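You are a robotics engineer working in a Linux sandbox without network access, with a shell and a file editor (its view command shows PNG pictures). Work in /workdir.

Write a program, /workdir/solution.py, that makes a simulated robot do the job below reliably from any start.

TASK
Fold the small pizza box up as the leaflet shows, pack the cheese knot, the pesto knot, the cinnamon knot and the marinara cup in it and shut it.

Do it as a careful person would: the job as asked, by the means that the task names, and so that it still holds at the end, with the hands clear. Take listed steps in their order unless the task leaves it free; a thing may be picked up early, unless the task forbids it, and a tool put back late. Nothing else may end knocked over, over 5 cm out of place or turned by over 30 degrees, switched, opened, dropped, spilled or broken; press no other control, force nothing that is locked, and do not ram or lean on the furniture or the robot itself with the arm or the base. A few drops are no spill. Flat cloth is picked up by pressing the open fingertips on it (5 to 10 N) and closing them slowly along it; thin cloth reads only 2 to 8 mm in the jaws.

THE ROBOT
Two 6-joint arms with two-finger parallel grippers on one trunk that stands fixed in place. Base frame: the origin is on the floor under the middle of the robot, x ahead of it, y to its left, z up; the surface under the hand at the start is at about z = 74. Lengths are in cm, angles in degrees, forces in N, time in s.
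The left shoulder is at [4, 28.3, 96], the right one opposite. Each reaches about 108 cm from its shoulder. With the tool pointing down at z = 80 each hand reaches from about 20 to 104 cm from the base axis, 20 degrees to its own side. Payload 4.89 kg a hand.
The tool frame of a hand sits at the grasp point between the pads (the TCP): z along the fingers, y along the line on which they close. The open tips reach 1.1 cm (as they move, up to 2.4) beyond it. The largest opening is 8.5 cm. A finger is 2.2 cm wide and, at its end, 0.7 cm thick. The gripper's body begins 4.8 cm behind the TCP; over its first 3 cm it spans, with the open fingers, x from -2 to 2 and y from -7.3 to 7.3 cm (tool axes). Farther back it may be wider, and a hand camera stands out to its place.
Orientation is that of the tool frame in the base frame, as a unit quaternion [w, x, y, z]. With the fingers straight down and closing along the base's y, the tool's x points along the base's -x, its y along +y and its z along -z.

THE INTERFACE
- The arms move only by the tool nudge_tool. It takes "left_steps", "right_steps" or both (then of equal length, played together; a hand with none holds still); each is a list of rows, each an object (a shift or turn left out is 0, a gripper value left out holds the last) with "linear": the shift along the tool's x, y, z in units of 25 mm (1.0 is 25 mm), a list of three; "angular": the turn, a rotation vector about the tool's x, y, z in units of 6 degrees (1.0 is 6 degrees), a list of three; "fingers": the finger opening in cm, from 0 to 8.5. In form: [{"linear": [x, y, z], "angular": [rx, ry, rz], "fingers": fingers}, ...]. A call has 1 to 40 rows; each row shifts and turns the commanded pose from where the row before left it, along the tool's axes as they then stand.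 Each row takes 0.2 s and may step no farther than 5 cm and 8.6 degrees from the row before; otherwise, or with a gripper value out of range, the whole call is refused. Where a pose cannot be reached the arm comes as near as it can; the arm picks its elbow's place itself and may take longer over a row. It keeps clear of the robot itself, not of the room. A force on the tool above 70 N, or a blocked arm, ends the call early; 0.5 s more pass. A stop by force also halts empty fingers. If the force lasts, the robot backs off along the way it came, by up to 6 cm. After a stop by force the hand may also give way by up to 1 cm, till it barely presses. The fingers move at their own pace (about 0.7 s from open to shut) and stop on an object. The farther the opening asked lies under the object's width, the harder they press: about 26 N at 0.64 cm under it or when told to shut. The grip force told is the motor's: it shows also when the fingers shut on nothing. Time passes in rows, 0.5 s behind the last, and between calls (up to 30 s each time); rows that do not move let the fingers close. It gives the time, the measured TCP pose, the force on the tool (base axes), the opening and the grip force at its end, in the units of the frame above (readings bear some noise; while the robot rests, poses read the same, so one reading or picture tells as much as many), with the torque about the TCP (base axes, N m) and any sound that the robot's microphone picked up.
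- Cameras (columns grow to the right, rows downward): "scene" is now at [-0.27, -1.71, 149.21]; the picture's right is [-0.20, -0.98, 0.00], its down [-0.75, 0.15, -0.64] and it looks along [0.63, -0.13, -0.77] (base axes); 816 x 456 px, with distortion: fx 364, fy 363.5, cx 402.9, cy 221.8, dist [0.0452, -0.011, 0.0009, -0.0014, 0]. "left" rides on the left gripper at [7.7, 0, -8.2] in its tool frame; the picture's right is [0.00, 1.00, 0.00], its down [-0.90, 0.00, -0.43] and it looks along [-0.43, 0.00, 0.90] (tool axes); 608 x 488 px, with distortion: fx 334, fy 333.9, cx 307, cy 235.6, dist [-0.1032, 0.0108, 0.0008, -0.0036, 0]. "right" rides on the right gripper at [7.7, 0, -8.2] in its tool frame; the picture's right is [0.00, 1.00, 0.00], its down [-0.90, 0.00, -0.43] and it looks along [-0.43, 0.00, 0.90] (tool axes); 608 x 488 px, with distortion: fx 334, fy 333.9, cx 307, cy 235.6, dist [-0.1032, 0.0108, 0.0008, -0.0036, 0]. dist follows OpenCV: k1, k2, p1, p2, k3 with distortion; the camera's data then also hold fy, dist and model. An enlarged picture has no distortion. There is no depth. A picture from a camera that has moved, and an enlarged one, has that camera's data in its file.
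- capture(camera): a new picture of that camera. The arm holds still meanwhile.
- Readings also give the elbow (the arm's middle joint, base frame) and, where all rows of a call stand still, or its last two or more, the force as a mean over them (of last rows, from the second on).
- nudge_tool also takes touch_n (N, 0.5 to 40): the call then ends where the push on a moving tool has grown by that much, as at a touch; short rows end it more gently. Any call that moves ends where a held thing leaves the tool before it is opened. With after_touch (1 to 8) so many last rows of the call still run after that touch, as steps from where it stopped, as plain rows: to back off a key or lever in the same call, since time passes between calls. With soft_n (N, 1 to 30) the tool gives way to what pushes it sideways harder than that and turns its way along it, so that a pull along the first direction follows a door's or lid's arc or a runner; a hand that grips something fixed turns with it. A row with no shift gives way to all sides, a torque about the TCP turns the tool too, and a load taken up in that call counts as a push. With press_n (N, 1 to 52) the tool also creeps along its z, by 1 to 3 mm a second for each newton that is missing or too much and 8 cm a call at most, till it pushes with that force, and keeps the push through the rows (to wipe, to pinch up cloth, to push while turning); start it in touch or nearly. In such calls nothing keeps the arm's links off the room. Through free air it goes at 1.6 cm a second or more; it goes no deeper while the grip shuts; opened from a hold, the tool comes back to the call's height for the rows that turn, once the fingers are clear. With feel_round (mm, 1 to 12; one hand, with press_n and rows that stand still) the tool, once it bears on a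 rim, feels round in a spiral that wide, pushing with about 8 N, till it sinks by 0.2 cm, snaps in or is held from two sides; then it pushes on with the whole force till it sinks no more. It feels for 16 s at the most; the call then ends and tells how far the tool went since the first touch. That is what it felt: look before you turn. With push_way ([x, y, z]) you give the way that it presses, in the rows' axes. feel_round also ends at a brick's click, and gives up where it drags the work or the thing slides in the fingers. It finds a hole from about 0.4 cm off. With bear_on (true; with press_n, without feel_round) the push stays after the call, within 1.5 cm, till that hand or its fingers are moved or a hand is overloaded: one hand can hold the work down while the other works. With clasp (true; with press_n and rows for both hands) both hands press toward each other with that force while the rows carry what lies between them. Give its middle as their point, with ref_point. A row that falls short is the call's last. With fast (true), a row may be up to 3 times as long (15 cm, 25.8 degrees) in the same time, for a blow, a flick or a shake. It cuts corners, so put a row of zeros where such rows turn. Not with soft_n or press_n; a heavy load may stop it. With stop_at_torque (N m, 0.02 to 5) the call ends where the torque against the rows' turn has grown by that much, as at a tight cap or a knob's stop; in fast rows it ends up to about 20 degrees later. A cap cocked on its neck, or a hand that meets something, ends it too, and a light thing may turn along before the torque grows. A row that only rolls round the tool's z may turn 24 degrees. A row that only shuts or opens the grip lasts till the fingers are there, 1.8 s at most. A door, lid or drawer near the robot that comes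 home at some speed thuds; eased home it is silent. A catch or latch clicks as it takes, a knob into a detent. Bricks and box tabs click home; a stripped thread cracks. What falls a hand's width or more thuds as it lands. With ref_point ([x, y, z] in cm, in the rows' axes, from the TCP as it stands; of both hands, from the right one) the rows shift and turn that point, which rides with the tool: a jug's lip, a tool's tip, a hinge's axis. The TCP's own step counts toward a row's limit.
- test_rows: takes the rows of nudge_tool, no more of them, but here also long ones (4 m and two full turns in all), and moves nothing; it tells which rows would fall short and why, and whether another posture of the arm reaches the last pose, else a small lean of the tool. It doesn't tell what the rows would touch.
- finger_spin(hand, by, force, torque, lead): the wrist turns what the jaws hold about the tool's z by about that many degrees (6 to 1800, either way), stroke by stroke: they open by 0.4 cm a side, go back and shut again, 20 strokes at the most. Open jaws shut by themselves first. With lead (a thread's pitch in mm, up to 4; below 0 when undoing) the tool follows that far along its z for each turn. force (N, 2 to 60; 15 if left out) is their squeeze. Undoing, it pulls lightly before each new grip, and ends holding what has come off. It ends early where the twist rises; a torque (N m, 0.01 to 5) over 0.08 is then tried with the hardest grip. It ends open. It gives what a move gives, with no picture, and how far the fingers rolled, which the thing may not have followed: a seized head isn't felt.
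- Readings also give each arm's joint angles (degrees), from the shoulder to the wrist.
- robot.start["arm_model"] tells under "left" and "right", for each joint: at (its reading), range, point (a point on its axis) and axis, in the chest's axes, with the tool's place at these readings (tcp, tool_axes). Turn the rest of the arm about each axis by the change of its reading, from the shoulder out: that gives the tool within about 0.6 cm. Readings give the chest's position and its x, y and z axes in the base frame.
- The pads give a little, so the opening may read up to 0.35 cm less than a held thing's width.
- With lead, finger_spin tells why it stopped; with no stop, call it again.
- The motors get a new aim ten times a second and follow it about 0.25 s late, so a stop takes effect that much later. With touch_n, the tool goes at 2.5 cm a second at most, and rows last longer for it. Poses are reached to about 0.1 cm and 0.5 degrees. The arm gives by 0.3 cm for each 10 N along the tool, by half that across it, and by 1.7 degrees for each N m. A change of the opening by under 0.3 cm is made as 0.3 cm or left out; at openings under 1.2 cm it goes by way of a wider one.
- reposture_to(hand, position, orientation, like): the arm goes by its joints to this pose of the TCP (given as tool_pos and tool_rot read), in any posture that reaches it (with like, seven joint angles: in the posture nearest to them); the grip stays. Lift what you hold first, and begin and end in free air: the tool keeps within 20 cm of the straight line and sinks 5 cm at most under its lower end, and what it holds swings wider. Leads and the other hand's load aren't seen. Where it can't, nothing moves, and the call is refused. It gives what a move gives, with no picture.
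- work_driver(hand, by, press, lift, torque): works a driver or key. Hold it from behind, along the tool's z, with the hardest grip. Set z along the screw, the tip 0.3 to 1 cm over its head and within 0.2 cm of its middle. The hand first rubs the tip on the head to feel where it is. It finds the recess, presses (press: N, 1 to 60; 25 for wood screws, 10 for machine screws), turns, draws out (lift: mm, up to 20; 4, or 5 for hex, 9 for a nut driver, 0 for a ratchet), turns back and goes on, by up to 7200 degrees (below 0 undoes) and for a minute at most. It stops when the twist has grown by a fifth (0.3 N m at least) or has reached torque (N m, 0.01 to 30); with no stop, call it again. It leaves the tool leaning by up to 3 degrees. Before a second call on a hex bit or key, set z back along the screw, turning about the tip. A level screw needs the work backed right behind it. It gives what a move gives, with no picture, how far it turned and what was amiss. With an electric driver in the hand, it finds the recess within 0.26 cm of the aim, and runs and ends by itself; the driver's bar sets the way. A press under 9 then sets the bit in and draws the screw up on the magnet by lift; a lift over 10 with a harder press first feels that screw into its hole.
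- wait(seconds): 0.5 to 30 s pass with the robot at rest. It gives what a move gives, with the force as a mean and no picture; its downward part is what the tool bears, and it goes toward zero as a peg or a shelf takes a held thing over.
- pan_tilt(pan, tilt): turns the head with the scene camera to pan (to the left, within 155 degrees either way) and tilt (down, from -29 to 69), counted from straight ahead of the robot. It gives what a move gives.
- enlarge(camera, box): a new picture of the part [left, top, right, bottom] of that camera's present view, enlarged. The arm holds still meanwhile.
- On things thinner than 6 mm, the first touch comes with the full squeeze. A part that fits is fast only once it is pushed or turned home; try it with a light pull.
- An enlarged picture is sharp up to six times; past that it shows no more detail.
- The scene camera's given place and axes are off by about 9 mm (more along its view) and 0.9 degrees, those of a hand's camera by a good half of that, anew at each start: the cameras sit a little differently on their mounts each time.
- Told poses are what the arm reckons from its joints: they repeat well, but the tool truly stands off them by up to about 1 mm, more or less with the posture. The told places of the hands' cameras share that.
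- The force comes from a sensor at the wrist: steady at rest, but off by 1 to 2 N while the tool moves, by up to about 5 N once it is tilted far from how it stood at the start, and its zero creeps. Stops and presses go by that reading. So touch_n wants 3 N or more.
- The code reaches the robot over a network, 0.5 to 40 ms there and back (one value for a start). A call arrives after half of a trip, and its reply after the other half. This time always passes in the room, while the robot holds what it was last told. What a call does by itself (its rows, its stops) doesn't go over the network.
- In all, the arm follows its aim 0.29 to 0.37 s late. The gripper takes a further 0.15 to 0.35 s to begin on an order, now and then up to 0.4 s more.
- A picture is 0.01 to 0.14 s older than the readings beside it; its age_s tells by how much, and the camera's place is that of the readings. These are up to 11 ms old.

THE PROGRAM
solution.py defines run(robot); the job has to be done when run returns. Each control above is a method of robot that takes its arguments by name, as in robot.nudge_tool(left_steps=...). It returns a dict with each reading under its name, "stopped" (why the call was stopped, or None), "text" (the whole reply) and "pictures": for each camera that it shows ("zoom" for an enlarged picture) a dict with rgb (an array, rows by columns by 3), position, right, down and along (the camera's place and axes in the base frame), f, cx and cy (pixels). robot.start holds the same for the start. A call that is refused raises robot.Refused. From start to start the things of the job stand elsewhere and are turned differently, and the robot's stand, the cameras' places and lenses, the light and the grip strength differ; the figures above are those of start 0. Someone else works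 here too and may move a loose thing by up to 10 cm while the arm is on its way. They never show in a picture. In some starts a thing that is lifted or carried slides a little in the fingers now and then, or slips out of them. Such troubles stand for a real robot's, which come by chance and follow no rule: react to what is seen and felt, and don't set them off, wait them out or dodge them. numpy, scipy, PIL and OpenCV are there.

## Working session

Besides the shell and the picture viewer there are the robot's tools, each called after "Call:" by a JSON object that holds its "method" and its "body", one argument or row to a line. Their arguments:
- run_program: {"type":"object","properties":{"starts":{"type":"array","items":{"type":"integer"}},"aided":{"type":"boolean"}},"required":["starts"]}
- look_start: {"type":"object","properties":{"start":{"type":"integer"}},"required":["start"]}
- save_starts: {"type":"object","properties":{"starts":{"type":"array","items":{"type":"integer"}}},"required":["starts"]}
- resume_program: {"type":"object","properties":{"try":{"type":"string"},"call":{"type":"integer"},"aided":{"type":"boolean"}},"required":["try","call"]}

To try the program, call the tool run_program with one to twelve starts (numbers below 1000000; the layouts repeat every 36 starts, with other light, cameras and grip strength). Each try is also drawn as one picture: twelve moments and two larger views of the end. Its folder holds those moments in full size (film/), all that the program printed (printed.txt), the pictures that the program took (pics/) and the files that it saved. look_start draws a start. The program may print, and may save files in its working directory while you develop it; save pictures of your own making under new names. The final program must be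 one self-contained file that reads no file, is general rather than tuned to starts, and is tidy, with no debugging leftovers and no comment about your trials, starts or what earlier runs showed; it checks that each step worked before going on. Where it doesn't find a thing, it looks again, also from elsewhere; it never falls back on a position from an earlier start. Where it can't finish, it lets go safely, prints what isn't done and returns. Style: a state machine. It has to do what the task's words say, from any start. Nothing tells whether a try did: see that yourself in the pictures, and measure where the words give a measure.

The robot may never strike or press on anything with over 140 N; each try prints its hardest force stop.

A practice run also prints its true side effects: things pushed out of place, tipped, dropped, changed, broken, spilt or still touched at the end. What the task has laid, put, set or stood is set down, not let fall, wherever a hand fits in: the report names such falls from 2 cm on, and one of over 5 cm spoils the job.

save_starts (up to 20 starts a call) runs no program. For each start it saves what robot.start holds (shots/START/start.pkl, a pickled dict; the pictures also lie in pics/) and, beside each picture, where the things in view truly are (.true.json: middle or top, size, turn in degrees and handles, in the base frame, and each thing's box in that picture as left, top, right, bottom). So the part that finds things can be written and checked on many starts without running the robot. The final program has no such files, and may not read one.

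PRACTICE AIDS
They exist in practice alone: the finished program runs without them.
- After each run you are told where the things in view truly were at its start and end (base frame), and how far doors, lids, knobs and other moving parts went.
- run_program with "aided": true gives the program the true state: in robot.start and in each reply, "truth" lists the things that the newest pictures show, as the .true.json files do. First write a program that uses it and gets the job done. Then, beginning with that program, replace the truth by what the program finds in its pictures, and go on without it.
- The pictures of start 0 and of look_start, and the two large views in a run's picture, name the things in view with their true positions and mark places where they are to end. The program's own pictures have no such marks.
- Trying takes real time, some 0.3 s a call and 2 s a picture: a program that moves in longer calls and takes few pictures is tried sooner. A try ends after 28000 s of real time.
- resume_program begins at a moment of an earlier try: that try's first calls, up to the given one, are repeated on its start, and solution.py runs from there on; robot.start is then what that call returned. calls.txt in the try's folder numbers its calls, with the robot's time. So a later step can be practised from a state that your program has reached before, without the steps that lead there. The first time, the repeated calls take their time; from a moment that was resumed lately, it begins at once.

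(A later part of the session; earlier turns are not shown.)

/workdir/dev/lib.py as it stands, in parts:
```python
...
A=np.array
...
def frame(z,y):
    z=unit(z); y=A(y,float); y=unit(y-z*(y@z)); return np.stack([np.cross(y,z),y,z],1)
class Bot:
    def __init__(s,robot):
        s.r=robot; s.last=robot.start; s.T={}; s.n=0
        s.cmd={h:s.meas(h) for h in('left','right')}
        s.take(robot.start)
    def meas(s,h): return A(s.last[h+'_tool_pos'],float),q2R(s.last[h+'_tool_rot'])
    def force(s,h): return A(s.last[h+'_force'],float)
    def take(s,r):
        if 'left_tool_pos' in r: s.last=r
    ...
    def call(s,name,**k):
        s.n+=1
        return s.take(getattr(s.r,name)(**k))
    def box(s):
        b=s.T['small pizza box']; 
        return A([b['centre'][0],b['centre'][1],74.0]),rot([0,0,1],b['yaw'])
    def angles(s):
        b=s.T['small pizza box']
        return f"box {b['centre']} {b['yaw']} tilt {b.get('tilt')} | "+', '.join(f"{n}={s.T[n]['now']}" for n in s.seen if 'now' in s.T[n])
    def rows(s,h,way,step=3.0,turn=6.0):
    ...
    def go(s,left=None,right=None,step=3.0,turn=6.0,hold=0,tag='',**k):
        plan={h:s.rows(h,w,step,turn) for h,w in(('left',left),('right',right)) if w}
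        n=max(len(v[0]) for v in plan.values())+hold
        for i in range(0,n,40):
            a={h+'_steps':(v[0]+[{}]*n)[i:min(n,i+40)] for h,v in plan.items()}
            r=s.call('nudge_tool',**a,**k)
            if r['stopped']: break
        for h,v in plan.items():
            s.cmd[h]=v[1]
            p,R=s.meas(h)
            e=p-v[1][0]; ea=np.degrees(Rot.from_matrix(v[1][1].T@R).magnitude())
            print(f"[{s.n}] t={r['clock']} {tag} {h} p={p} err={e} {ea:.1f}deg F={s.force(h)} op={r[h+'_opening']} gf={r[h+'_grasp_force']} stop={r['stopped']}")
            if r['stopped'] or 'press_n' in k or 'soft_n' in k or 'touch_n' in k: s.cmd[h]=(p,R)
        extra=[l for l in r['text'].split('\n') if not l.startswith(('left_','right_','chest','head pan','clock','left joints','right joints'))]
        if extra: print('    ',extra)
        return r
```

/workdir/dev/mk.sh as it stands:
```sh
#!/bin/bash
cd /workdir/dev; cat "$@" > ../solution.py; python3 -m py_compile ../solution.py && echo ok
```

Call:
{"method": "run_program", "body": {
  "starts": [13],
  "aided": true
}}

```text
start 13: the program ran to its end; ended at 33 s after 22 calls; force stops 0; side effects: knot box is still touched; picture: runs/004_start13/film.png
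truly, at the start (base frame, cm): small pizza box middle [72.6, -3.1, 74.1], turned -162.0 degrees; cheese knot middle [60.9, 28.3, 75.7], turned 111.0 degrees; small pizza box inside top [72.7, -3.3, 74.3], turned -162.0 degrees; pesto knot middle [57.9, 36.1, 75.7], turned 161.0 degrees; cinnamon knot middle [53.1, 25.3, 75.7], turned -149.0 degrees; marinara cup middle [50.0, 33.1, 75.7], turned 111.0 degrees; small pizza box right side middle [61.5, -6.7, 74.1], turned to 0.0 degrees (shut 90.0, open 0.0); order tray middle [55.5, 30.7, 74.6], turned 111.0 degrees; small pizza box right front ear middle [57.8, 5.0, 74.1], turned to -0.0 degrees (shut 90.0, open 0.0); small pizza box right back ear middle [65.2, -18.3, 74.1], turned to 0.0 degrees (shut 90.0, open 0.0); small pizza box front wall middle [68.9, 8.5, 74.1], turned to -0.0 degrees (shut 90.0, open 0.0); small pizza box wall top middle [68.1, 11.3, 74.1], turned to -0.0 degrees (shut 90.0, open 0.0); small pizza box back wall middle [76.3, -14.8, 74.1], turned to -0.0 degrees (shut 90.0, open 0.0); small pizza box inner wall middle [67.2, 14.0, 74.1], turned to 0.0 degrees (shut 90.0, open 0.0); small pizza box right lid wing middle [69.8, -29.5, 74.1], turned to 0.0 degrees (shut 90.0, open 0.0); small pizza box left side middle [83.8, 0.4, 74.1], turned to -0.0 degrees (shut 90.0, open 0.0)
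truly, at the end (base frame, cm): small pizza box middle [72.6, -3.1, 74.1], turned -162.0 degrees; cheese knot middle [60.9, 28.3, 75.7], turned 111.0 degrees; small pizza box inside top [72.7, -3.3, 74.3], turned -162.0 degrees; pesto knot middle [57.9, 36.1, 75.7], turned 161.0 degrees; cinnamon knot middle [53.1, 25.3, 75.7], turned -149.0 degrees; marinara cup middle [50.0, 33.1, 75.7], turned 111.0 degrees; small pizza box front wall middle [68.9, 8.5, 74.2], turned to 0.0 degrees (shut 90.0, open 0.0); small pizza box right side middle [61.5, -6.7, 74.2], turned to 0.0 degrees (shut 90.0, open 0.0); small pizza box wall top middle [68.1, 11.3, 74.2], turned to -0.0 degrees (shut 90.0, open 0.0); small pizza box right back ear middle [65.2, -18.3, 74.2], turned to 0.0 degrees (shut 90.0, open 0.0); small pizza box inner wall middle [67.2, 14.0, 74.2], turned to -0.0 degrees (shut 90.0, open 0.0); small pizza box right front ear middle [57.8, 5.0, 74.2], turned to 0.0 degrees (shut 90.0, open 0.0); small pizza box left front ear middle [80.1, 12.1, 74.2], turned to 0.0 degrees (shut 90.0, open 0.0); small pizza box left side middle [83.8, 0.4, 74.1], turned to 0.0 degrees (shut 90.0, open 0.0); small pizza box back wall middle [76.3, -14.8, 74.1], turned to 0.0 degrees (shut 90.0, open 0.0); small pizza box right lid wing middle [69.8, -29.5, 74.1], turned to -0.0 degrees (shut 90.0, open 0.0)
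truly, parts that move: small pizza box right side turns from 90 (shut) to 0 (open) degrees: 0 at the start, 0 to 0 on the way, 0 at the end; small pizza box right front ear turns from 90 (shut) to 0 (open) degrees: -0 at the start, -0 to -0 on the way, 0 at the end; small pizza box right back ear turns from 90 (shut) to 0 (open) degrees: 0 at the start, 0 to 0 on the way, 0 at the end; small pizza box front wall turns from 90 (shut) to 0 (open) degrees: -0 at the start, -0 to -0 on the way, 0 at the end; small pizza box wall top turns from 90 (shut) to 0 (open) degrees: -0 at the start, -0 to -0 on the way, -0 at the end; small pizza box back wall turns from 90 (shut) to 0 (open) degrees: -0 at the start, -0 to -0 on the way, 0 at the end; small pizza box inner wall turns from 90 (shut) to 0 (open) degrees: 0 at the start, 0 to 0 on the way, -0 at the end; small pizza box right lid wing turns from 90 (shut) to 0 (open) degrees: 0 at the start, 0 to 0 on the way, -0 at the end
F=[-0.2  0.3 -0.2] op=0.0 gf=13.4 stop=None
[15] t=25.0 up right p=[ 57.67 -12.21  76.71] err=[0.01 0.   0.04] 0.1deg F=[-0.1  0.5 -0.2] op=0.0 gf=13.9 stop=None
[16] t=26.4 up right p=[ 57.66 -12.22  76.78] err=[ 0.   -0.01  0.01] 0.1deg F=[ 0.1  0.3 -0.1] op=0.0 gf=13.4 stop=None
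[17] t=27.9  left p=[70.38  3.55 78.31] err=[-0.05 -0.02 -0.01] 0.2deg F=[-0.5  1.5 -0.9] op=0.0 gf=18.2 stop=None
[18] t=30.3 touch card left p=[70.4   3.61 76.92] err=[-0.03  0.04  1.6 ] 0.2deg F=[-0.3  1.1  0.4] op=0.0 gf=13.5 stop=stopped in row 10 (left hand): the force on the tool changed by as much as was asked; the commanded pose now lies on the row's line, as far along as the tool got
     ["stopped in row 10 (left hand): the force on the tool changed by as much as was asked; the commanded pose now lies on the row's line, as far along as the tool got"]
[19] t=32.7 press left p=[70.39  3.62 76.87] err=[-0.01  0.01 -0.05] 0.3deg F=[-5.   2.  15.8] op=0.0 gf=13.2 stop=None
clock: 32.7
left_tool_pos: [70.39, 3.62, 76.87]
left_tool_rot: [0.187, 0.572, 0.787, -0.135]
left_force: [-5.0, 2.0, 15.8]
left_mean force: [-4.38, 2.18, 13.96]
left_still pressing with: 15
left_torque: [-0.13, 0.01, 0.06]
left_opening: 0.0
left_grasp_force: 13.2
left_joint angles: [13.2, 45.9, 0.0, 93.2, 153.8, 67.5, -55.8]
left_elbow: [35.61, 34.31, 125.59]
right_tool_pos: [57.63, -12.22, 76.8]
right_tool_rot: [0.0, -0.156, 0.988, 0.001]
right_force: [0.0, 0.3, -0.2]
right_mean force: [0.1, 0.24, -0.16]
right_torque: [-0.03, 0.0, 0.01]
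right_opening: 0.0
right_grasp_force: 13.7
right_joint angles: [16.9, 33.5, 0.0, 107.5, 141.0, 89.9, -1.0]
right_elbow: [28.21, -34.49, 131.5]
left joints allow a turn about the tool's z of: [120.0, -230.0]
chest position: [-0.04, 0.01, 96.01]
chest axes: [[1.0, 0.0, 0.0005], [0.0, 1.0, 0.0], [-0.0005, 0.0, 1.0]]
head pan, tilt: [4.8, 48.8]
box [72.6, -3.1, 74.1] -162.0 tilt 0 | front wall=0.0, right side=0.0, wall top=-0.0, right back ear=0.0, inner wall=-0.0, right front ear=0.0, left front ear=0.0, left side=0.0, back wall=0.0, right lid wing=-0.0
box [72.6, -3.1, 74.1] -162.0 tilt 0 | front wall=0.0, right side=0.0, wall top=-0.0, right back ear=0.0, inner wall=-0.0, right front ear=0.0, left front ear=0.0, left side=0.0, back wall=0.0, right lid wing=-0.0
box [72.6, -3.1, 74.1] -162.0 tilt 0 | front wall=0.0, right side=0.0, wall top=-0.0, right back ear=0.0, inner wall=-0.0, right front ear=0.0, left front ear=0.0, left side=0.0, back wall=0.0, right lid wing=-0.0
```

```bash
cd /workdir; d=$(ls -d runs/* | tail -1); echo $d; cat $d/printed.txt; ls $d/pics
```

```text
runs/004_start13
box [72.6, -3.1, 74.1] -162.0 tilt 0 | right side=0.0, right front ear=-0.0, right back ear=0.0, front wall=-0.0, wall top=-0.0, back wall=-0.0, inner wall=0.0, right lid wing=0.0, left side=-0.0
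[1] t=4.0 approach left p=[68.85  8.35 88.98] err=[-0.04  0.04 -0.02] 0.2deg F=[-0.7  1.6 -0.2] op=0.0 gf=17.9 stop=None
[1] t=4.0 approach right p=[ 57.67 -12.26  85.98] err=[ 0.   -0.1  -0.02] 0.3deg F=[-0.1 -0.1  0.4] op=0.0 gf=13.4 stop=None
clock: 4.0
left_tool_pos: [68.85, 8.35, 88.98]
left_tool_rot: [0.185, 0.571, 0.788, -0.134]
left_force: [-0.7, 1.6, -0.2]
left_torque: [-0.21, -0.09, 0.05]
left_opening: 0.0
left_grasp_force: 17.9
left_joint angles: [9.4, 30.9, 0.0, 96.9, 140.6, 66.8, -59.9]
left_elbow: [27.4, 37.69, 132.51]
right_tool_pos: [57.67, -12.26, 85.98]
right_tool_rot: [0.002, -0.156, 0.988, 0.001]
right_force: [-0.1, -0.1, 0.4]
right_torque: [0.02, -0.01, 0.0]
right_opening: 0.0
right_grasp_force: 13.4
right_joint angles: [16.9, 24.2, 0.0, 104.6, 129.1, 89.9, -1.0]
right_elbow: [22.5, -36.3, 134.8]
left joints allow a turn about the tool's z of: [110.0, -230.0]
right joints allow a turn about the tool's z of: [170.0, -170.0]
chest position: [0.0, 0.01, 96.01]
chest axes: [[1.0, -0.0001, 0.0], [0.0001, 1.0, 0.0], [0.0, 0.0, 1.0]]
head pan, tilt: [4.8, 48.8]
[2] t=5.3  right p=[ 57.69 -12.21  77.97] err=[ 0.02 -0.05 -0.03] 0.1deg F=[ 0.1 -0.1  0.1] op=0.0 gf=13.9 stop=None
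[3] t=7.8 touch table right p=[ 57.66 -12.21  76.37] err=[-0.01 -0.05  1.37] 0.1deg F=[-0.3  0.2  0.5] op=0.0 gf=13.9 stop=stopped in row 10 (right hand): the force on the tool changed by as much as was asked; the commanded pose now lies on the row's line, as far along as the tool got
     ["stopped in row 10 (right hand): the force on the tool changed by as much as was asked; the commanded pose now lies on the row's line, as far along as the tool got"]
clock: 7.8
left_tool_pos: [68.84, 8.32, 88.97]
left_tool_rot: [0.185, 0.571, 0.788, -0.134]
left_force: [-0.7, 1.7, 0.0]
left_torque: [-0.21, -0.08, 0.05]
left_opening: 0.0
left_grasp_force: 17.7
left_joint angles: [9.4, 30.9, 0.0, 96.9, 140.8, 66.8, -59.8]
left_elbow: [27.4, 37.69, 132.51]
right_tool_pos: [57.66, -12.21, 76.37]
right_tool_rot: [0.0, -0.156, 0.988, 0.001]
right_force: [-0.3, 0.2, 0.5]
right_torque: [-0.02, -0.05, 0.01]
right_opening: 0.0
right_grasp_force: 13.9
right_joint angles: [16.9, 33.9, 0.0, 107.6, 141.5, 89.9, -1.0]
right_elbow: [28.5, -34.4, 131.3]
right joints allow a turn about the tool's z of: [170.0, -170.0]
chest position: [0.0, 0.01, 96.01]
chest axes: [[1.0, 0.0, 0.0], [0.0, 1.0, 0.0], [0.0, 0.0, 1.0]]
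head pan, tilt: [4.8, 48.8]
stopped in row 10 (right hand): the force on the tool changed by as much as was asked; the commanded pose now lies on the row's line, as far along as the tool got
[4] t=9.2 rest right p=[ 57.66 -12.21  76.37] err=[0. 0. 0.] 0.0deg F=[-0.1  0.1  0.4] op=0.0 gf=13.6 stop=None
[5] t=10.7 deeper right p=[ 57.66 -12.21  76.37] err=[0.  0.  0.1] 0.1deg F=[-0.5 -0.1  2.8] op=0.0 gf=13.4 stop=None
[6] t=12.1 deeper right p=[ 57.66 -12.21  76.37] err=[0.  0.  0.2] 0.2deg F=[-1.4 -0.5  5.4] op=0.0 gf=13.7 stop=None
[7] t=13.5 deeper right p=[ 57.66 -12.21  76.37] err=[0.  0.  0.3] 0.2deg F=[-1.8 -0.9  7.9] op=0.0 gf=13.9 stop=None
[8] t=14.9 deeper right p=[ 57.66 -12.21  76.37] err=[0.  0.  0.4] 0.2deg F=[-2.7 -1.2 10.2] op=0.0 gf=13.6 stop=None
[9] t=16.4 up right p=[ 57.66 -12.21  76.37] err=[0.  0.  0.3] 0.2deg F=[-1.8 -0.8  7.7] op=0.0 gf=13.4 stop=None
[10] t=17.8 up right p=[ 57.66 -12.21  76.37] err=[0.  0.  0.2] 0.2deg F=[-1.2 -0.4  5.5] op=0.0 gf=13.6 stop=None
[11] t=19.2 up right p=[ 57.66 -12.21  76.37] err=[0.  0.  0.1] 0.1deg F=[-0.6 -0.1  3.1] op=0.0 gf=14.0 stop=None
[12] t=20.7 up right p=[ 57.66 -12.21  76.37] err=[0. 0. 0.] 0.1deg F=[-0.3  0.1  0.6] op=0.0 gf=13.6 stop=None
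[13] t=22.1 up right p=[ 57.67 -12.23  76.48] err=[ 0.01 -0.02  0.01] 0.1deg F=[-0.3  0.1  0.1] op=0.0 gf=13.7 stop=None
[14] t=23.6 up right p=[ 57.67 -12.23  76.59] err=[ 0.01 -0.02  0.02] 0.1deg F=[-0.2  0.3 -0.2] op=0.0 gf=13.4 stop=None
[15] t=25.0 up right p=[ 57.67 -12.21  76.71] err=[0.01 0.   0.04] 0.1deg F=[-0.1  0.5 -0.2] op=0.0 gf=13.9 stop=None
[16] t=26.4 up right p=[ 57.66 -12.22  76.78] err=[ 0.   -0.01  0.01] 0.1deg F=[ 0.1  0.3 -0.1] op=0.0 gf=13.4 stop=None
[17] t=27.9  left p=[70.38  3.55 78.31] err=[-0.05 -0.02 -0.01] 0.2deg F=[-0.5  1.5 -0.9] op=0.0 gf=18.2 stop=None
[18] t=30.3 touch card left p=[70.4   3.61 76.92] err=[-0.03  0.04  1.6 ] 0.2deg F=[-0.3  1.1  0.4] op=0.0 gf=13.5 stop=stopped in row 10 (left hand): the force on the tool changed by as much as was asked; the commanded pose now lies on the row's line, as far along as the tool got
     ["stopped in row 10 (left hand): the force on the tool changed by as much as was asked; the commanded pose now lies on the row's line, as far along as the tool got"]
[19] t=32.7 press left p=[70.39  3.62 76.87] err=[-0.01  0.01 -0.05] 0.3deg F=[-5.   2.  15.8] op=0.0 gf=13.2 stop=None
clock: 32.7
left_tool_pos: [70.39, 3.62, 76.87]
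left_tool_rot: [0.187, 0.572, 0.787, -0.135]
left_force: [-5.0, 2.0, 15.8]
left_mean force: [-4.38, 2.18, 13.96]
left_still pressing with: 15
left_torque: [-0.13, 0.01, 0.06]
left_opening: 0.0
left_grasp_force: 13.2
left_joint angles: [13.2, 45.9, 0.0, 93.2, 153.8, 67.5, -55.8]
left_elbow: [35.61, 34.31, 125.59]
right_tool_pos: [57.63, -12.22, 76.8]
right_tool_rot: [0.0, -0.156, 0.988, 0.001]
right_force: [0.0, 0.3, -0.2]
right_mean force: [0.1, 0.24, -0.16]
right_torque: [-0.03, 0.0, 0.01]
right_opening: 0.0
right_grasp_force: 13.7
right_joint angles: [16.9, 33.5, 0.0, 107.5, 141.0, 89.9, -1.0]
right_elbow: [28.21, -34.49, 131.5]
left joints allow a turn about the tool's z of: [120.0, -230.0]
chest position: [-0.04, 0.01, 96.01]
chest axes: [[1.0, 0.0, 0.0005], [0.0, 1.0, 0.0], [-0.0005, 0.0, 1.0]]
head pan, tilt: [4.8, 48.8]
box [72.6, -3.1, 74.1] -162.0 tilt 0 | front wall=0.0, right side=0.0, wall top=-0.0, right back ear=0.0, inner wall=-0.0, right front ear=0.0, left front ear=0.0, left side=0.0, back wall=0.0, right lid wing=-0.0
box [72.6, -3.1, 74.1] -162.0 tilt 0 | front wall=0.0, right side=0.0, wall top=-0.0, right back ear=0.0, inner wall=-0.0, right front ear=0.0, left front ear=0.0, left side=0.0, back wall=0.0, right lid wing=-0.0
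box [72.6, -3.1, 74.1] -162.0 tilt 0 | front wall=0.0, right side=0.0, wall top=-0.0, right back ear=0.0, inner wall=-0.0, right front ear=0.0, left front ear=0.0, left side=0.0, back wall=0.0, right lid wing=-0.0
000_left.json
000_left.png
000_right.json
000_right.png
000_scene.json
000_scene.png
025_scene.json
025_scene.png
026_right.json
026_right.png
027_left.json
027_left.png
```

```bash
cd /workdir/dev; python3 - <<'E'
s=open('lib.py').read()
s=s.replace("class Bot:","""_log=open('log.txt','w')
def print(*a):
    _log.write(' '.join(str(x) for x in a)+'\\n'); _log.flush()
TIP=2.37
class Bot:""")
s=s.replace("stop={r['stopped']}\")","{'STOP '+r['stopped'][:70] if r['stopped'] else ''}\")")
s=s.replace("'left joints','right joints'))]","'left joints','right joints','stopped in'))]")
s=s.replace("""+', '.join(f"{n}={s.T[n]['now']}" for n in s.seen if 'now' in s.T[n])""","""+', '.join(f"{''.join(w[0] for w in n.split()).upper()}={s.T[n]['now']:.0f}" for n in sorted(s.seen) if 'now' in s.T[n])""")
open('lib.py','w').write(s)
E
cat > e2.py <<'E'
def run(robot):
    b=Bot(robot)
    o,B=b.box(); print(b.angles())
    W=lambda x,y,z:o+B@A([x,y,z])
    D=lambda x,y,z:B@A([x,y,z],float)
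    RL=frame(D(0,0.7,-1),D(1,0,0))
    if RL[:,0]@D(0,-1,0)<0: RL=frame(D(0,0.7,-1),D(-1,0,0))
    RR=frame(D(0,0,-1),D(0,-1,0))
    b.go(left=[(W(-2,-12,15),RL,0)],right=[(W(17,4,12),RR,0)],tag='approach')
    tip=W(-2,-6,0.3)
    b.go(left=[(tip-RL[:,2]*TIP+A([0,0,1.5]),RL)])
    b.go(left=[(tip-RL[:,2]*TIP+A([0,0,-1]),RL)],touch_n=3,step=0.2,tag='touch card')
    b.go(left=[b.cmd['left']],hold=8,press_n=15,bear_on=True,push_way=list(RL.T@A([0,0,-1.])),tag='press')
    b.go(right=[(W(16.5,4,TIP+0.05),RR,0)])
    b.go(right=[(W(14,4,TIP+0.05),RR,0)],touch_n=3,step=0.1,tag='touch edge')
    e=B.T@(b.cmd['right'][0]-o); print('edge at',e)
    r=e[0]-1.1-9.15-0.25
    for a in [0,3,6,10,15,20,30,40,50]:
        t=np.radians(a)
        b.go(right=[(W(9.15+1.1+r*np.cos(t),4,TIP+0.05+r*np.sin(t)),RR)],step=0.2,hold=2,tag=f'arc {a}')
        print(B.T@b.force('right'),b.angles())
    b.call('capture',camera='scene'); print(b.angles())
    b.call('capture',camera='right'); print(b.angles())
    b.call('capture',camera='left'); print(b.angles())
E
./mk.sh lib.py e2.py; cat > last.sh <<'E'
#!/bin/bash
d=$(ls -d /workdir/runs/* | tail -1); echo $d; cat $d/log.txt $d/printed.txt
E
chmod +x last.sh
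```

```text
ok
```

Call:
{"method": "run_program", "body": {
  "starts": [13],
  "aided": true
}}

```text
start 13: the program ran to its end; ended at 30 s after 18 calls; force stops 0; side effects: knot box is still touched; picture: runs/005_start13/film.png
truly, at the start (base frame, cm): small pizza box middle [72.6, -3.1, 74.1], turned -162.0 degrees; cheese knot middle [60.9, 28.3, 75.7], turned 111.0 degrees; small pizza box inside top [72.7, -3.3, 74.3], turned -162.0 degrees; pesto knot middle [57.9, 36.1, 75.7], turned 161.0 degrees; cinnamon knot middle [53.1, 25.3, 75.7], turned -149.0 degrees; marinara cup middle [50.0, 33.1, 75.7], turned 111.0 degrees; small pizza box right side middle [61.5, -6.7, 74.1], turned to 0.0 degrees (shut 90.0, open 0.0); order tray middle [55.5, 30.7, 74.6], turned 111.0 degrees; small pizza box right front ear middle [57.8, 5.0, 74.1], turned to -0.0 degrees (shut 90.0, open 0.0); small pizza box right back ear middle [65.2, -18.3, 74.1], turned to 0.0 degrees (shut 90.0, open 0.0); small pizza box front wall middle [68.9, 8.5, 74.1], turned to -0.0 degrees (shut 90.0, open 0.0); small pizza box wall top middle [68.1, 11.3, 74.1], turned to -0.0 degrees (shut 90.0, open 0.0); small pizza box back wall middle [76.3, -14.8, 74.1], turned to -0.0 degrees (shut 90.0, open 0.0); small pizza box inner wall middle [67.2, 14.0, 74.1], turned to 0.0 degrees (shut 90.0, open 0.0); small pizza box right lid wing middle [69.8, -29.5, 74.1], turned to 0.0 degrees (shut 90.0, open 0.0); small pizza box left side middle [83.8, 0.4, 74.1], turned to -0.0 degrees (shut 90.0, open 0.0)
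truly, at the end (base frame, cm): small pizza box middle [72.8, -3.1, 74.1], turned -162.0 degrees; cheese knot middle [60.9, 28.3, 75.7], turned 111.0 degrees; small pizza box inside top [72.8, -3.3, 74.3], turned -162.0 degrees; pesto knot middle [57.9, 36.1, 75.7], turned 161.0 degrees; cinnamon knot middle [53.1, 25.3, 75.7], turned -149.0 degrees; marinara cup middle [50.0, 33.1, 75.7], turned 111.0 degrees; small pizza box front wall middle [69.0, 8.5, 74.2], turned to 0.0 degrees (shut 90.0, open 0.0); small pizza box right side middle [61.6, -6.7, 74.2], turned to 1.3 degrees (shut 90.0, open 0.0); small pizza box wall top middle [68.1, 11.3, 74.2], turned to -0.0 degrees (shut 90.0, open 0.0); small pizza box right back ear middle [65.4, -18.3, 74.2], turned to 0.0 degrees (shut 90.0, open 0.0); small pizza box inner wall middle [67.3, 14.0, 74.2], turned to -0.0 degrees (shut 90.0, open 0.0); small pizza box left front ear middle [80.2, 12.1, 74.2], turned to 0.0 degrees (shut 90.0, open 0.0); small pizza box left side middle [83.9, 0.5, 74.2], turned to 0.0 degrees (shut 90.0, open 0.0); small pizza box right front ear middle [57.9, 4.9, 74.2], turned to 0.0 degrees (shut 90.0, open 0.0); small pizza box back wall middle [76.5, -14.7, 74.2], turned to 0.0 degrees (shut 90.0, open 0.0); small pizza box right lid wing middle [70.0, -29.5, 74.2], turned to -0.0 degrees (shut 90.0, open 0.0)
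truly, parts that move: small pizza box right side turns from 90 (shut) to 0 (open) degrees: 0 at the start, 0 to 1.4 on the way, 1.3 at the end; small pizza box right front ear turns from 90 (shut) to 0 (open) degrees: -0 at the start, -0 to -0 on the way, 0 at the end; small pizza box right back ear turns from 90 (shut) to 0 (open) degrees: 0 at the start, 0 to 0 on the way, 0 at the end; small pizza box front wall turns from 90 (shut) to 0 (open) degrees: -0 at the start, -0 to -0 on the way, 0 at the end; small pizza box wall top turns from 90 (shut) to 0 (open) degrees: -0 at the start, -0 to -0 on the way, -0 at the end; small pizza box back wall turns from 90 (shut) to 0 (open) degrees: -0 at the start, -0 to -0 on the way, 0 at the end; small pizza box inner wall turns from 90 (shut) to 0 (open) degrees: 0 at the start, 0 to 0 on the way, -0 at the end; small pizza box right lid wing turns from 90 (shut) to 0 (open) degrees: 0 at the start, 0 to 0 on the way, -0 at the end
```

```bash
/workdir/dev/last.sh
```

```text
/workdir/runs/005_start13
box [72.6, -3.1, 74.1] -162.0 tilt 0 | BW=-0, FW=-0, IW=0, LS=-0, RBE=0, RFE=-0, RLW=0, RS=0, WT=-0
[1] t=3.9 approach left p=[70.79  8.89 89.01] err=[-0.   -0.04  0.01] 0.2deg F=[-1.   1.4 -0.5] op=0.0 gf=17.9 
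[1] t=3.9 approach right p=[ 57.66 -12.2   86.  ] err=[-0.01 -0.04  0.  ] 0.2deg F=[0.1 0.  0. ] op=0.0 gf=13.5 
[2] t=5.5  left p=[72.23  4.45 77.75] err=[ 0.   -0.07  0.01] 0.2deg F=[-0.4  1.5 -1. ] op=0.0 gf=17.6 
[3] t=7.3 touch card left p=[72.22  4.49 76.88] err=[-0.01 -0.03  1.64] 0.2deg F=[-0.5  0.9  0.3] op=0.0 gf=12.8 STOP stopped in row 7 (left hand): the force on the tool changed by as much
[4] t=9.8 press left p=[72.22  4.49 76.83] err=[ 0.    0.   -0.05] 0.4deg F=[-3.6  1.6 14.3] op=0.0 gf=12.8 
[5] t=11.2  right p=[ 58.14 -12.01  76.5 ] err=[-0.   -0.01  0.08] 0.3deg F=[0.2 0.2 0.5] op=0.0 gf=13.3 
[6] t=14.6 touch edge right p=[ 59.24 -11.72  76.51] err=[-1.28 -0.49  0.09] 0.2deg F=[-0.2 -0.2  0. ] op=0.0 gf=13.8 STOP stopped in row 14 (right hand): the force on the tool changed by as mu
edge at [15.37  4.07  2.51]
[7] t=16.0 arc 0 right p=[ 59.29 -11.66  76.44] err=[-0.17 -0.08  0.02] 0.3deg F=[-4.  -2.8  2.2] op=0.0 gf=13.2 
[4.67 1.43 2.2 ] box [72.7, -3.1, 74.1] -162.0 tilt 0 | BW=0, FW=0, IW=-0, LFE=0, LS=0, RBE=0, RFE=0, RLW=-0, RS=-0, WT=-0
[8] t=17.4 arc 3 right p=[ 59.32 -11.65  76.58] err=[-0.14 -0.08 -0.09] 0.4deg F=[-3.  -2.8 -0.6] op=0.0 gf=13.4 
[ 3.72  1.74 -0.6 ] box [72.7, -3.1, 74.1] -162.0 tilt 0 | BW=0, FW=0, IW=-0, LFE=0, LS=0, RBE=0, RFE=0, RLW=-0, RS=1, WT=-0
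[9] t=18.9 arc 6 right p=[ 59.5  -11.53  76.93] err=[0.02 0.04 0.  ] 0.2deg F=[ 0.3  0.2 -0.2] op=0.0 gf=13.5 
[-0.35 -0.1  -0.2 ] box [72.8, -3.1, 74.1] -162.0 tilt 0 | BW=0, FW=0, IW=-0, LFE=0, LS=0, RBE=0, RFE=0, RLW=-0, RS=1, WT=-0
[10] t=20.3 arc 10 right p=[ 59.48 -11.53  77.27] err=[-0.05  0.02  0.  ] 0.2deg F=[-0.1  0.   0. ] op=0.0 gf=13.4 
[ 0.1  -0.03  0.  ] box [72.8, -3.1, 74.1] -162.0 tilt 0 | BW=0, FW=0, IW=-0, LFE=0, LS=0, RBE=0, RFE=0, RLW=-0, RS=1, WT=-0
[11] t=21.9 arc 15 right p=[ 59.55 -11.51  77.66] err=[-0.06  0.02 -0.02] 0.2deg F=[-0.4 -0.3 -0.4] op=0.0 gf=13.7 
[ 0.47  0.16 -0.4 ] box [72.8, -3.1, 74.1] -162.0 tilt 0 | BW=0, FW=0, IW=-0, LFE=0, LS=0, RBE=0, RFE=0, RLW=-0, RS=1, WT=-0
[12] t=23.6 arc 20 right p=[ 59.69 -11.5   78.07] err=[-0.05 -0.01 -0.02] 0.2deg F=[ 0.1 -0.2 -0.2] op=0.0 gf=13.1 
[-0.03  0.22 -0.2 ] box [72.8, -3.1, 74.1] -162.0 tilt 0 | BW=0, FW=0, IW=-0, LFE=0, LS=0, RBE=0, RFE=0, RLW=-0, RS=1, WT=-0
[13] t=25.6 arc 30 right p=[ 60.   -11.38  78.84] err=[-0.08 -0.01 -0.01] 0.2deg F=[-0.2  0.1 -0.3] op=0.0 gf=13.5 
[ 0.16 -0.16 -0.3 ] box [72.8, -3.1, 74.1] -162.0 tilt 0 | BW=0, FW=0, IW=-0, LFE=0, LS=0, RBE=0, RFE=0, RLW=-0, RS=1, WT=-0
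[14] t=27.6 arc 40 right p=[ 60.46 -11.24  79.56] err=[-0.08 -0.02  0.01] 0.2deg F=[-0.4 -0.2  0.2] op=0.0 gf=13.6 
[0.44 0.07 0.2 ] box [72.8, -3.1, 74.1] -162.0 tilt 0 | BW=0, FW=0, IW=-0, LFE=0, LS=0, RBE=0, RFE=0, RLW=-0, RS=1, WT=-0
[15] t=29.7 arc 50 right p=[ 61.06 -11.05  80.09] err=[-0.05 -0.01 -0.06] 0.2deg F=[-0.1  0.4  0.1] op=0.0 gf=13.7 
[-0.03 -0.41  0.1 ] box [72.8, -3.1, 74.1] -162.0 tilt 0 | BW=0, FW=0, IW=-0, LFE=0, LS=0, RBE=0, RFE=0, RLW=-0, RS=1, WT=-0
box [72.8, -3.1, 74.1] -162.0 tilt 0 | BW=0, FW=0, IW=-0, LFE=0, LS=0, RBE=0, RFE=0, RLW=-0, RS=1, WT=-0
box [72.8, -3.1, 74.1] -162.0 tilt 0 | BW=0, FW=0, IW=-0, LFE=0, LS=0, RBE=0, RFE=0, RLW=-0, RS=1, WT=-0
box [72.8, -3.1, 74.1] -162.0 tilt 0 | BW=0, FW=0, IW=-0, LFE=0, LS=0, RBE=0, RFE=0, RLW=-0, RS=1, WT=-0
```

```bash
cd /workdir/dev; cat > e3.py <<'E'
def run(robot):
    b=Bot(robot)
    o,B=b.box(); print(b.angles())
    W=lambda x,y,z:o+B@A([x,y,z])
    D=lambda x,y,z:B@A([x,y,z],float)
    RL=frame(D(0,0.7,-1),D(1,0,0))
    if RL[:,0]@D(0,-1,0)<0: RL=frame(D(0,0.7,-1),D(-1,0,0))
    RR=frame(D(0,0,-1),D(0,-1,0))
    b.go(left=[(W(-2,-12,15),RL,0)],right=[(W(17,4,12),RR,0)],tag='approach')
    tip=W(-2,0,0.3)
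    b.go(left=[(tip-RL[:,2]*TIP+A([0,0,1.5]),RL)])
    b.go(left=[(tip-RL[:,2]*TIP+A([0,0,-1]),RL)],touch_n=3,step=0.2,tag='touch card')
    b.go(left=[b.cmd['left']],hold=8,press_n=35,bear_on=True,push_way=list(RL.T@A([0,0,-1.])),tag='press')
    b.go(right=[(W(16.5,0,TIP+0.0),RR,0)])
    b.go(right=[(W(14,0,TIP+0.0),RR,0)],touch_n=3,step=0.1,tag='touch edge')
    e=B.T@(b.cmd['right'][0]-o); print('edge at',e)
    for dx,dz in [(0.1,0),(.2,0),(.3,0),(.4,0),(.5,0),(.5,.05),(.5,.1),(.5,.15),(.5,.2),(.5,.25),(.5,.3),(.5,.35),(.5,.4),(.5,.5),(.5,.6),(.5,.7),(.5,.9),(.5,1.1),(.55,1.4)]:
        b.go(right=[(W(e[0]-dx,e[1],TIP+dz),RR)],step=0.1,hold=2,tag=f'{dx} {dz}')
        print('     ',B.T@(b.meas('right')[0]-o),B.T@b.force('right'),B.T@b.force('left'),b.T['small pizza box']['centre'],b.T['right side']['now'])
    b.call('enlarge',camera='right',box=[230,300,380,420]); print(b.angles())
E
./mk.sh lib.py e3.py
```

```text
ok
```

Call:
{"method": "run_program", "body": {
  "starts": [13],
  "aided": true
}}

```text
start 13: the program ran to its end; ended at 38 s after 26 calls; force stops 0; side effects: knot box is still touched; picture: runs/006_start13/film.png
truly, at the start (base frame, cm): small pizza box middle [72.6, -3.1, 74.1], turned -162.0 degrees; cheese knot middle [60.9, 28.3, 75.7], turned 111.0 degrees; small pizza box inside top [72.7, -3.3, 74.3], turned -162.0 degrees; pesto knot middle [57.9, 36.1, 75.7], turned 161.0 degrees; cinnamon knot middle [53.1, 25.3, 75.7], turned -149.0 degrees; marinara cup middle [50.0, 33.1, 75.7], turned 111.0 degrees; small pizza box right side middle [61.5, -6.7, 74.1], turned to 0.0 degrees (shut 90.0, open 0.0); order tray middle [55.5, 30.7, 74.6], turned 111.0 degrees; small pizza box right front ear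 middle [57.8, 5.0, 74.1], turned to -0.0 degrees (shut 90.0, open 0.0); small pizza box right back ear middle [65.2, -18.3, 74.1], turned to 0.0 degrees (shut 90.0, open 0.0); small pizza box front wall middle [68.9, 8.5, 74.1], turned to -0.0 degrees (shut 90.0, open 0.0); small pizza box wall top middle [68.1, 11.3, 74.1], turned to -0.0 degrees (shut 90.0, open 0.0); small pizza box back wall middle [76.3, -14.8, 74.1], turned to -0.0 degrees (shut 90.0, open 0.0); small pizza box inner wall middle [67.2, 14.0, 74.1], turned to 0.0 degrees (shut 90.0, open 0.0); small pizza box right lid wing middle [69.8, -29.5, 74.1], turned to 0.0 degrees (shut 90.0, open 0.0); small pizza box left side middle [83.8, 0.4, 74.1], turned to -0.0 degrees (shut 90.0, open 0.0)
truly, at the end (base frame, cm): small pizza box middle [72.7, -3.1, 74.1], turned -162.0 degrees; cheese knot middle [60.9, 28.3, 75.7], turned 111.0 degrees; small pizza box inside top [72.8, -3.3, 74.3], turned -162.0 degrees; pesto knot middle [57.9, 36.1, 75.7], turned 161.0 degrees; cinnamon knot middle [53.1, 25.3, 75.7], turned -149.0 degrees; marinara cup middle [50.0, 33.1, 75.7], turned 111.0 degrees; small pizza box right side middle [61.5, -6.7, 74.2], turned to 0.0 degrees (shut 90.0, open 0.0); small pizza box left side middle [83.9, 0.4, 74.1], turned to 0.0 degrees (shut 90.0, open 0.0); small pizza box front wall middle [69.0, 8.5, 74.1], turned to 0.0 degrees (shut 90.0, open 0.0); small pizza box right back ear middle [65.3, -18.3, 74.2], turned to 0.0 degrees (shut 90.0, open 0.0); small pizza box right front ear middle [57.8, 5.0, 74.2], turned to -0.0 degrees (shut 90.0, open 0.0); small pizza box wall top middle [68.1, 11.3, 74.2], turned to -0.0 degrees (shut 90.0, open 0.0); small pizza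 box back wall middle [76.4, -14.8, 74.1], turned to 0.0 degrees (shut 90.0, open 0.0); small pizza box left front ear middle [80.1, 12.1, 74.2], turned to -0.0 degrees (shut 90.0, open 0.0); small pizza box inner wall middle [67.2, 14.0, 74.2], turned to -0.0 degrees (shut 90.0, open 0.0); small pizza box left back ear middle [87.6, -11.2, 74.1], turned to 0.0 degrees (shut 90.0, open 0.0)
truly, parts that move: small pizza box right side turns from 90 (shut) to 0 (open) degrees: 0 at the start, 0 to 0 on the way, 0 at the end; small pizza box right front ear turns from 90 (shut) to 0 (open) degrees: -0 at the start, -0 to -0 on the way, -0 at the end; small pizza box right back ear turns from 90 (shut) to 0 (open) degrees: 0 at the start, 0 to 0 on the way, 0 at the end; small pizza box front wall turns from 90 (shut) to 0 (open) degrees: -0 at the start, -0 to -0 on the way, 0 at the end; small pizza box wall top turns from 90 (shut) to 0 (open) degrees: -0 at the start, -0 to -0 on the way, -0 at the end; small pizza box back wall turns from 90 (shut) to 0 (open) degrees: -0 at the start, -0 to -0 on the way, 0 at the end; small pizza box inner wall turns from 90 (shut) to 0 (open) degrees: 0 at the start, 0 to 0 on the way, -0 at the end; small pizza box right lid wing turns from 90 (shut) to 0 (open) degrees: 0 at the start, 0 to 0 on the way, 0 at the end
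```

```bash
/workdir/dev/last.sh | grep -v '^\[\([7-9]\|[12][0-9]\)\]'
```

```text
/workdir/runs/006_start13
box [72.6, -3.1, 74.1] -162.0 tilt 0 | BW=-0, FW=-0, IW=0, LS=-0, RBE=0, RFE=-0, RLW=0, RS=0, WT=-0
[1] t=3.9 approach left p=[70.77  8.89 89.03] err=[-0.02 -0.04  0.03] 0.3deg F=[-0.6  1.5 -0.2] op=0.0 gf=17.9 
[1] t=3.9 approach right p=[ 57.67 -12.23  85.98] err=[ 0.   -0.07 -0.02] 0.3deg F=[-0.1  0.   0.6] op=0.0 gf=13.4 
[2] t=5.7  left p=[74.08 -1.23 77.79] err=[-0.   -0.04  0.05] 0.3deg F=[-0.3  1.6 -0.6] op=0.0 gf=17.4 
[3] t=7.6 touch card left p=[74.05 -1.21 76.85] err=[-0.03 -0.02  1.61] 0.3deg F=[-0.2  1.   0.6] op=0.0 gf=12.8 STOP stopped in row 7 (left hand): the force on the tool changed by as much
[4] t=10.0 press left p=[74.06 -1.17 76.8 ] err=[ 0.01  0.04 -0.05] 1.0deg F=[-9.3  2.7 35.4] op=0.0 gf=13.0 
[5] t=12.3  right p=[56.99 -8.24 76.41] err=[ 0.08 -0.04  0.04] 0.3deg F=[ 0.1  0.1 -0.1] op=0.0 gf=13.2 
[6] t=13.5 touch edge right p=[57.05 -8.13 76.38] err=[-2.24 -0.7   0.01] 0.3deg F=[0.6 0.2 1.1] op=0.0 gf=13.6 STOP stopped in row 3 (right hand): the force on the tool changed by as muc
edge at [16.34 -0.02  2.38]
      [16.23  0.01  2.38] [ 0.89 -0.5   1.4 ] [ 7.5  -5.07 34.9 ] [72.7, -3.1, 74.1] 0.0
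      [16.1   0.01  2.4 ] [ 0.86 -0.59  1.  ] [ 7.53 -4.97 35.1 ] [72.7, -3.1, 74.1] 0.0
      [16.1   0.01  2.4 ] [ 0.7  -0.44  1.  ] [ 7.12 -4.94 35.2 ] [72.7, -3.1, 74.1] 0.0
      [15.99  0.05  2.4 ] [ 1.17 -0.59  1.6 ] [ 7.09 -5.04 35.1 ] [72.7, -3.1, 74.1] 0.0
      [15.87  0.05  2.39] [ 0.6  -0.41  1.5 ] [ 7.22 -4.97 35.2 ] [72.7, -3.1, 74.1] 0.0
      [15.82  0.05  2.46] [ 0.16 -0.16  0.1 ] [ 7.   -5.01 35.2 ] [72.7, -3.1, 74.1] 0.0
      [15.82  0.05  2.46] [-0.09 -0.29 -0.2 ] [ 6.84 -4.85 34.8 ] [72.7, -3.1, 74.1] 0.0
      [15.79  0.06  2.52] [ 0.03 -0.22 -0.1 ] [ 6.96 -5.1  34.9 ] [72.7, -3.1, 74.1] 0.0
      [15.85  0.03  2.57] [ 0.03 -0.22 -0.1 ] [ 7.03 -4.91 35.2 ] [72.7, -3.1, 74.1] 0.0
      [15.83  0.04  2.64] [ 0.06 -0.13 -0.1 ] [ 6.77 -4.72 35.2 ] [72.7, -3.1, 74.1] 0.0
      [15.83  0.04  2.64] [ 0.32 -0.31 -0.3 ] [ 6.74 -4.5  34.9 ] [72.7, -3.1, 74.1] 0.0
      [15.85 -0.01  2.74] [ 0.1  -0.35 -0.1 ] [ 6.68 -4.69 35.1 ] [72.7, -3.1, 74.1] 0.0
      [15.86  0.    2.73] [ 0.1  -0.03 -0.1 ] [ 6.61 -4.57 35.  ] [72.7, -3.1, 74.1] 0.0
      [15.84  0.02  2.91] [ 0.07 -0.44 -0.4 ] [ 6.39 -4.6  35.  ] [72.7, -3.1, 74.1] 0.0
      [15.81  0.02  2.96] [-0.16 -0.16 -0.2 ] [ 6.42 -4.51 34.9 ] [72.7, -3.1, 74.1] 0.0
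      [15.85  0.    3.  ] [-0.25 -0.13 -0.3 ] [ 6.23 -4.44 35.  ] [72.7, -3.1, 74.1] 0.0
      [15.83  0.1   3.24] [-0.22 -0.03 -0.1 ] [ 6.36 -4.38 35.  ] [72.7, -3.1, 74.1] 0.0
      [15.83  0.08  3.48] [-0.22 -0.03  0.2 ] [ 6.26 -4.35 35.1 ] [72.7, -3.1, 74.1] 0.0
      [15.87  0.08  3.74] [-0.1   0.03  0.  ] [ 6.17 -4.32 35.2 ] [72.7, -3.1, 74.1] 0.0
box [72.7, -3.1, 74.1] -162.0 tilt 0 | BW=0, FW=0, IW=-0, LBE=0, LFE=-0, LS=0, RBE=0, RFE=-0, RS=0, WT=-0
```

```bash
cd /workdir/dev; cat > e3.py <<'E'
def run(robot):
    b=Bot(robot)
    o,B=b.box(); print(b.angles())
    W=lambda x,y,z:o+B@A([x,y,z])
    D=lambda x,y,z:B@A([x,y,z],float)
    RR=frame(D(0,0,-1),D(0,-1,0))
    b.go(right=[(W(15.8,0,TIP+0.05),RR,0)])
    e=[15.35,0]
    for dx,dz in [(0,0),(0.2,0),(.4,0),(.6,0),(.6,.05),(.6,.1),(.6,.15),(.6,.2),(.6,.25),(.6,.3),(.6,.35),(.6,.4),(.6,.5),(.6,.6),(.6,.7),(.6,.9),(.6,1.1),(.65,1.4)]:
        b.go(right=[(W(e[0]-dx,e[1],TIP+0.05+dz),RR)],step=0.1,hold=2,tag=f'{dx} {dz}')
        print('  ',dx,dz,B.T@(b.meas('right')[0]-o),B.T@b.force('right'),B.T@b.force('left'),b.T['small pizza box']['centre'],b.T['right side']['now'])
    b.call('enlarge',camera='right',box=[230,300,380,420]); print(b.angles())
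E
./mk.sh lib.py e3.py
```

```text
ok
```

Call:
{"method": "resume_program", "body": {
  "try": "006_start13",
  "call": 4,
  "aided": true
}}

```text
start 13: the program ran to its end; ended at 37 s after 20 calls; force stops 0; side effects: knot box is still touched; picture: runs/007_start13/film.png
truly, at the start (base frame, cm): small pizza box middle [72.6, -3.1, 74.1], turned -162.0 degrees; cheese knot middle [60.9, 28.3, 75.7], turned 111.0 degrees; small pizza box inside top [72.7, -3.3, 74.3], turned -162.0 degrees; pesto knot middle [57.9, 36.1, 75.7], turned 161.0 degrees; cinnamon knot middle [53.1, 25.3, 75.7], turned -149.0 degrees; marinara cup middle [50.0, 33.1, 75.7], turned 111.0 degrees; small pizza box right side middle [61.5, -6.7, 74.1], turned to 0.0 degrees (shut 90.0, open 0.0); order tray middle [55.5, 30.7, 74.6], turned 111.0 degrees; small pizza box right front ear middle [57.8, 5.0, 74.1], turned to -0.0 degrees (shut 90.0, open 0.0); small pizza box right back ear middle [65.2, -18.3, 74.1], turned to 0.0 degrees (shut 90.0, open 0.0); small pizza box front wall middle [68.9, 8.5, 74.1], turned to -0.0 degrees (shut 90.0, open 0.0); small pizza box wall top middle [68.1, 11.3, 74.1], turned to -0.0 degrees (shut 90.0, open 0.0); small pizza box back wall middle [76.3, -14.8, 74.1], turned to -0.0 degrees (shut 90.0, open 0.0); small pizza box inner wall middle [67.2, 14.0, 74.1], turned to 0.0 degrees (shut 90.0, open 0.0); small pizza box right lid wing middle [69.8, -29.5, 74.1], turned to 0.0 degrees (shut 90.0, open 0.0); small pizza box left side middle [83.8, 0.4, 74.1], turned to -0.0 degrees (shut 90.0, open 0.0)
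truly, at the end (base frame, cm): small pizza box middle [72.9, -3.1, 74.1], turned -162.0 degrees; cheese knot middle [60.9, 28.3, 75.7], turned 111.0 degrees; small pizza box inside top [73.0, -3.2, 74.3], turned -162.0 degrees; pesto knot middle [57.9, 36.1, 75.7], turned 161.0 degrees; cinnamon knot middle [53.1, 25.3, 75.7], turned -149.0 degrees; marinara cup middle [50.0, 33.1, 75.7], turned 111.0 degrees; small pizza box right side middle [61.8, -6.6, 74.2], turned to 0.2 degrees (shut 90.0, open 0.0); small pizza box left side middle [84.1, 0.5, 74.2], turned to 0.0 degrees (shut 90.0, open 0.0); small pizza box front wall middle [69.2, 8.6, 74.2], turned to 0.0 degrees (shut 90.0, open 0.0); small pizza box right back ear middle [65.5, -18.2, 74.2], turned to 0.0 degrees (shut 90.0, open 0.0); small pizza box right front ear middle [58.1, 5.0, 74.2], turned to 0.0 degrees (shut 90.0, open 0.0); small pizza box wall top middle [68.3, 11.3, 74.2], turned to -0.0 degrees (shut 90.0, open 0.0); small pizza box back wall middle [76.7, -14.7, 74.1], turned to 0.0 degrees (shut 90.0, open 0.0); small pizza box left front ear middle [80.3, 12.2, 74.2], turned to 0.0 degrees (shut 90.0, open 0.0); small pizza box inner wall middle [67.5, 14.0, 74.2], turned to -0.0 degrees (shut 90.0, open 0.0); small pizza box left back ear middle [87.8, -11.1, 74.2], turned to 0.0 degrees (shut 90.0, open 0.0)
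truly, parts that move: small pizza box right side turns from 90 (shut) to 0 (open) degrees: 0 at the start, 0 to 7.4 on the way, 0.2 at the end; small pizza box right front ear turns from 90 (shut) to 0 (open) degrees: -0 at the start, -0 to -0 on the way, 0 at the end; small pizza box right back ear turns from 90 (shut) to 0 (open) degrees: 0 at the start, 0 to 0 on the way, 0 at the end; small pizza box front wall turns from 90 (shut) to 0 (open) degrees: -0 at the start, -0 to -0 on the way, 0 at the end; small pizza box wall top turns from 90 (shut) to 0 (open) degrees: -0 at the start, -0 to -0 on the way, -0 at the end; small pizza box back wall turns from 90 (shut) to 0 (open) degrees: -0 at the start, -0 to -0 on the way, 0 at the end; small pizza box inner wall turns from 90 (shut) to 0 (open) degrees: 0 at the start, 0 to 0 on the way, -0 at the end; small pizza box right lid wing turns from 90 (shut) to 0 (open) degrees: 0 at the start, 0 to 0 on the way, 0 at the end
```

```bash
/workdir/dev/last.sh | grep -v '^\['
```

```text
/workdir/runs/007_start13
box [72.6, -3.1, 74.1] -162.0 tilt 0 | BW=0, FW=0, IW=-0, LBE=0, LFE=0, LS=0, RBE=0, RFE=0, RS=0, WT=-0
   0 0 [15.35 -0.01  2.45] [ 1.55 -0.08  1.  ] [ 7.69 -5.13 35.2 ] [72.6, -3.1, 74.1] -0.0
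   0.2 0 [15.33 -0.01  2.45] [ 6.17 -1.06  2.7 ] [ 7.12 -4.94 35.  ] [72.7, -3.1, 74.1] -0.0
   0.4 0 [15.24 -0.02  2.44] [9.96 0.55 3.6 ] [ 4.62 -4.87 34.5 ] [72.8, -3.1, 74.1] -0.0
   0.6 0 [15.1  -0.02  2.43] [13.28  0.42  4.4 ] [ 2.19 -4.6  33.4 ] [72.9, -3.1, 74.1] -0.0
   0.6 0.05 [15.09 -0.02  2.44] [12.74  0.7   2.2 ] [ 1.74 -4.35 33.7 ] [72.9, -3.1, 74.1] -0.0
   0.6 0.1 [15.08 -0.01  2.43] [12.14  0.47  1.9 ] [ 1.36 -4.54 33.4 ] [72.9, -3.1, 74.1] -0.0
   0.6 0.15 [15.08 -0.01  2.46] [ 9.35  0.96 -0.2 ] [ 1.49 -4.16 33.6 ] [72.9, -3.1, 74.1] 0.3
   0.6 0.2 [15.08 -0.01  2.46] [ 9.35  0.96 -0.3 ] [ 1.39 -4.13 33.6 ] [72.9, -3.1, 74.1] 0.3
   0.6 0.25 [15.07 -0.01  2.48] [ 9.13  0.92 -0.3 ] [ 1.27 -4.2  33.7 ] [72.9, -3.1, 74.1] 0.5
   0.6 0.3 [15.05  0.02  2.61] [ 9.23  0.89 -0.9 ] [ 0.98 -4.1  33.6 ] [72.9, -3.1, 74.1] 1.7
   0.6 0.35 [15.05  0.02  2.61] [ 9.04  0.95 -0.8 ] [ 0.95 -4.2  33.8 ] [72.9, -3.1, 74.1] 1.8
   0.6 0.4 [15.03  0.03  2.69] [ 9.38  1.05 -1.  ] [ 0.66 -4.11 33.3 ] [72.9, -3.1, 74.1] 2.8
   0.6 0.5 [15.02  0.01  2.77] [ 9.04  0.95 -1.3 ] [ 0.5  -3.95 33.5 ] [72.9, -3.1, 74.1] 3.7
   0.6 0.6 [15.03  0.03  2.85] [ 9.2  0.8 -1.4] [ 0.28 -3.98 33.5 ] [72.9, -3.1, 74.1] 4.6
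   0.6 0.7 [15.01  0.03  2.9 ] [ 8.53  1.01 -1.5 ] [ 0.28 -3.67 33.4 ] [72.9, -3.1, 74.1] 5.3
   0.6 0.9 [14.99  0.04  3.1 ] [ 6.28  1.22 -2.7 ] [ 0.41 -3.92 33.7 ] [72.9, -3.1, 74.1] 7.4
   0.6 1.1 [14.76 -0.01  3.48] [ 0.16  0.16 -0.2 ] [ 0.54 -3.85 33.6 ] [72.9, -3.1, 74.1] 0.2
   0.65 1.4 [14.59 -0.02  3.76] [ 0.06  0.51 -0.2 ] [ 0.6  -3.98 33.8 ] [72.9, -3.1, 74.1] 0.2
box [72.9, -3.1, 74.1] -162.0 tilt 0 | BW=0, FW=0, IW=-0, LBE=0, LFE=0, LS=0, RBE=0, RFE=0, RS=0, WT=-0
```

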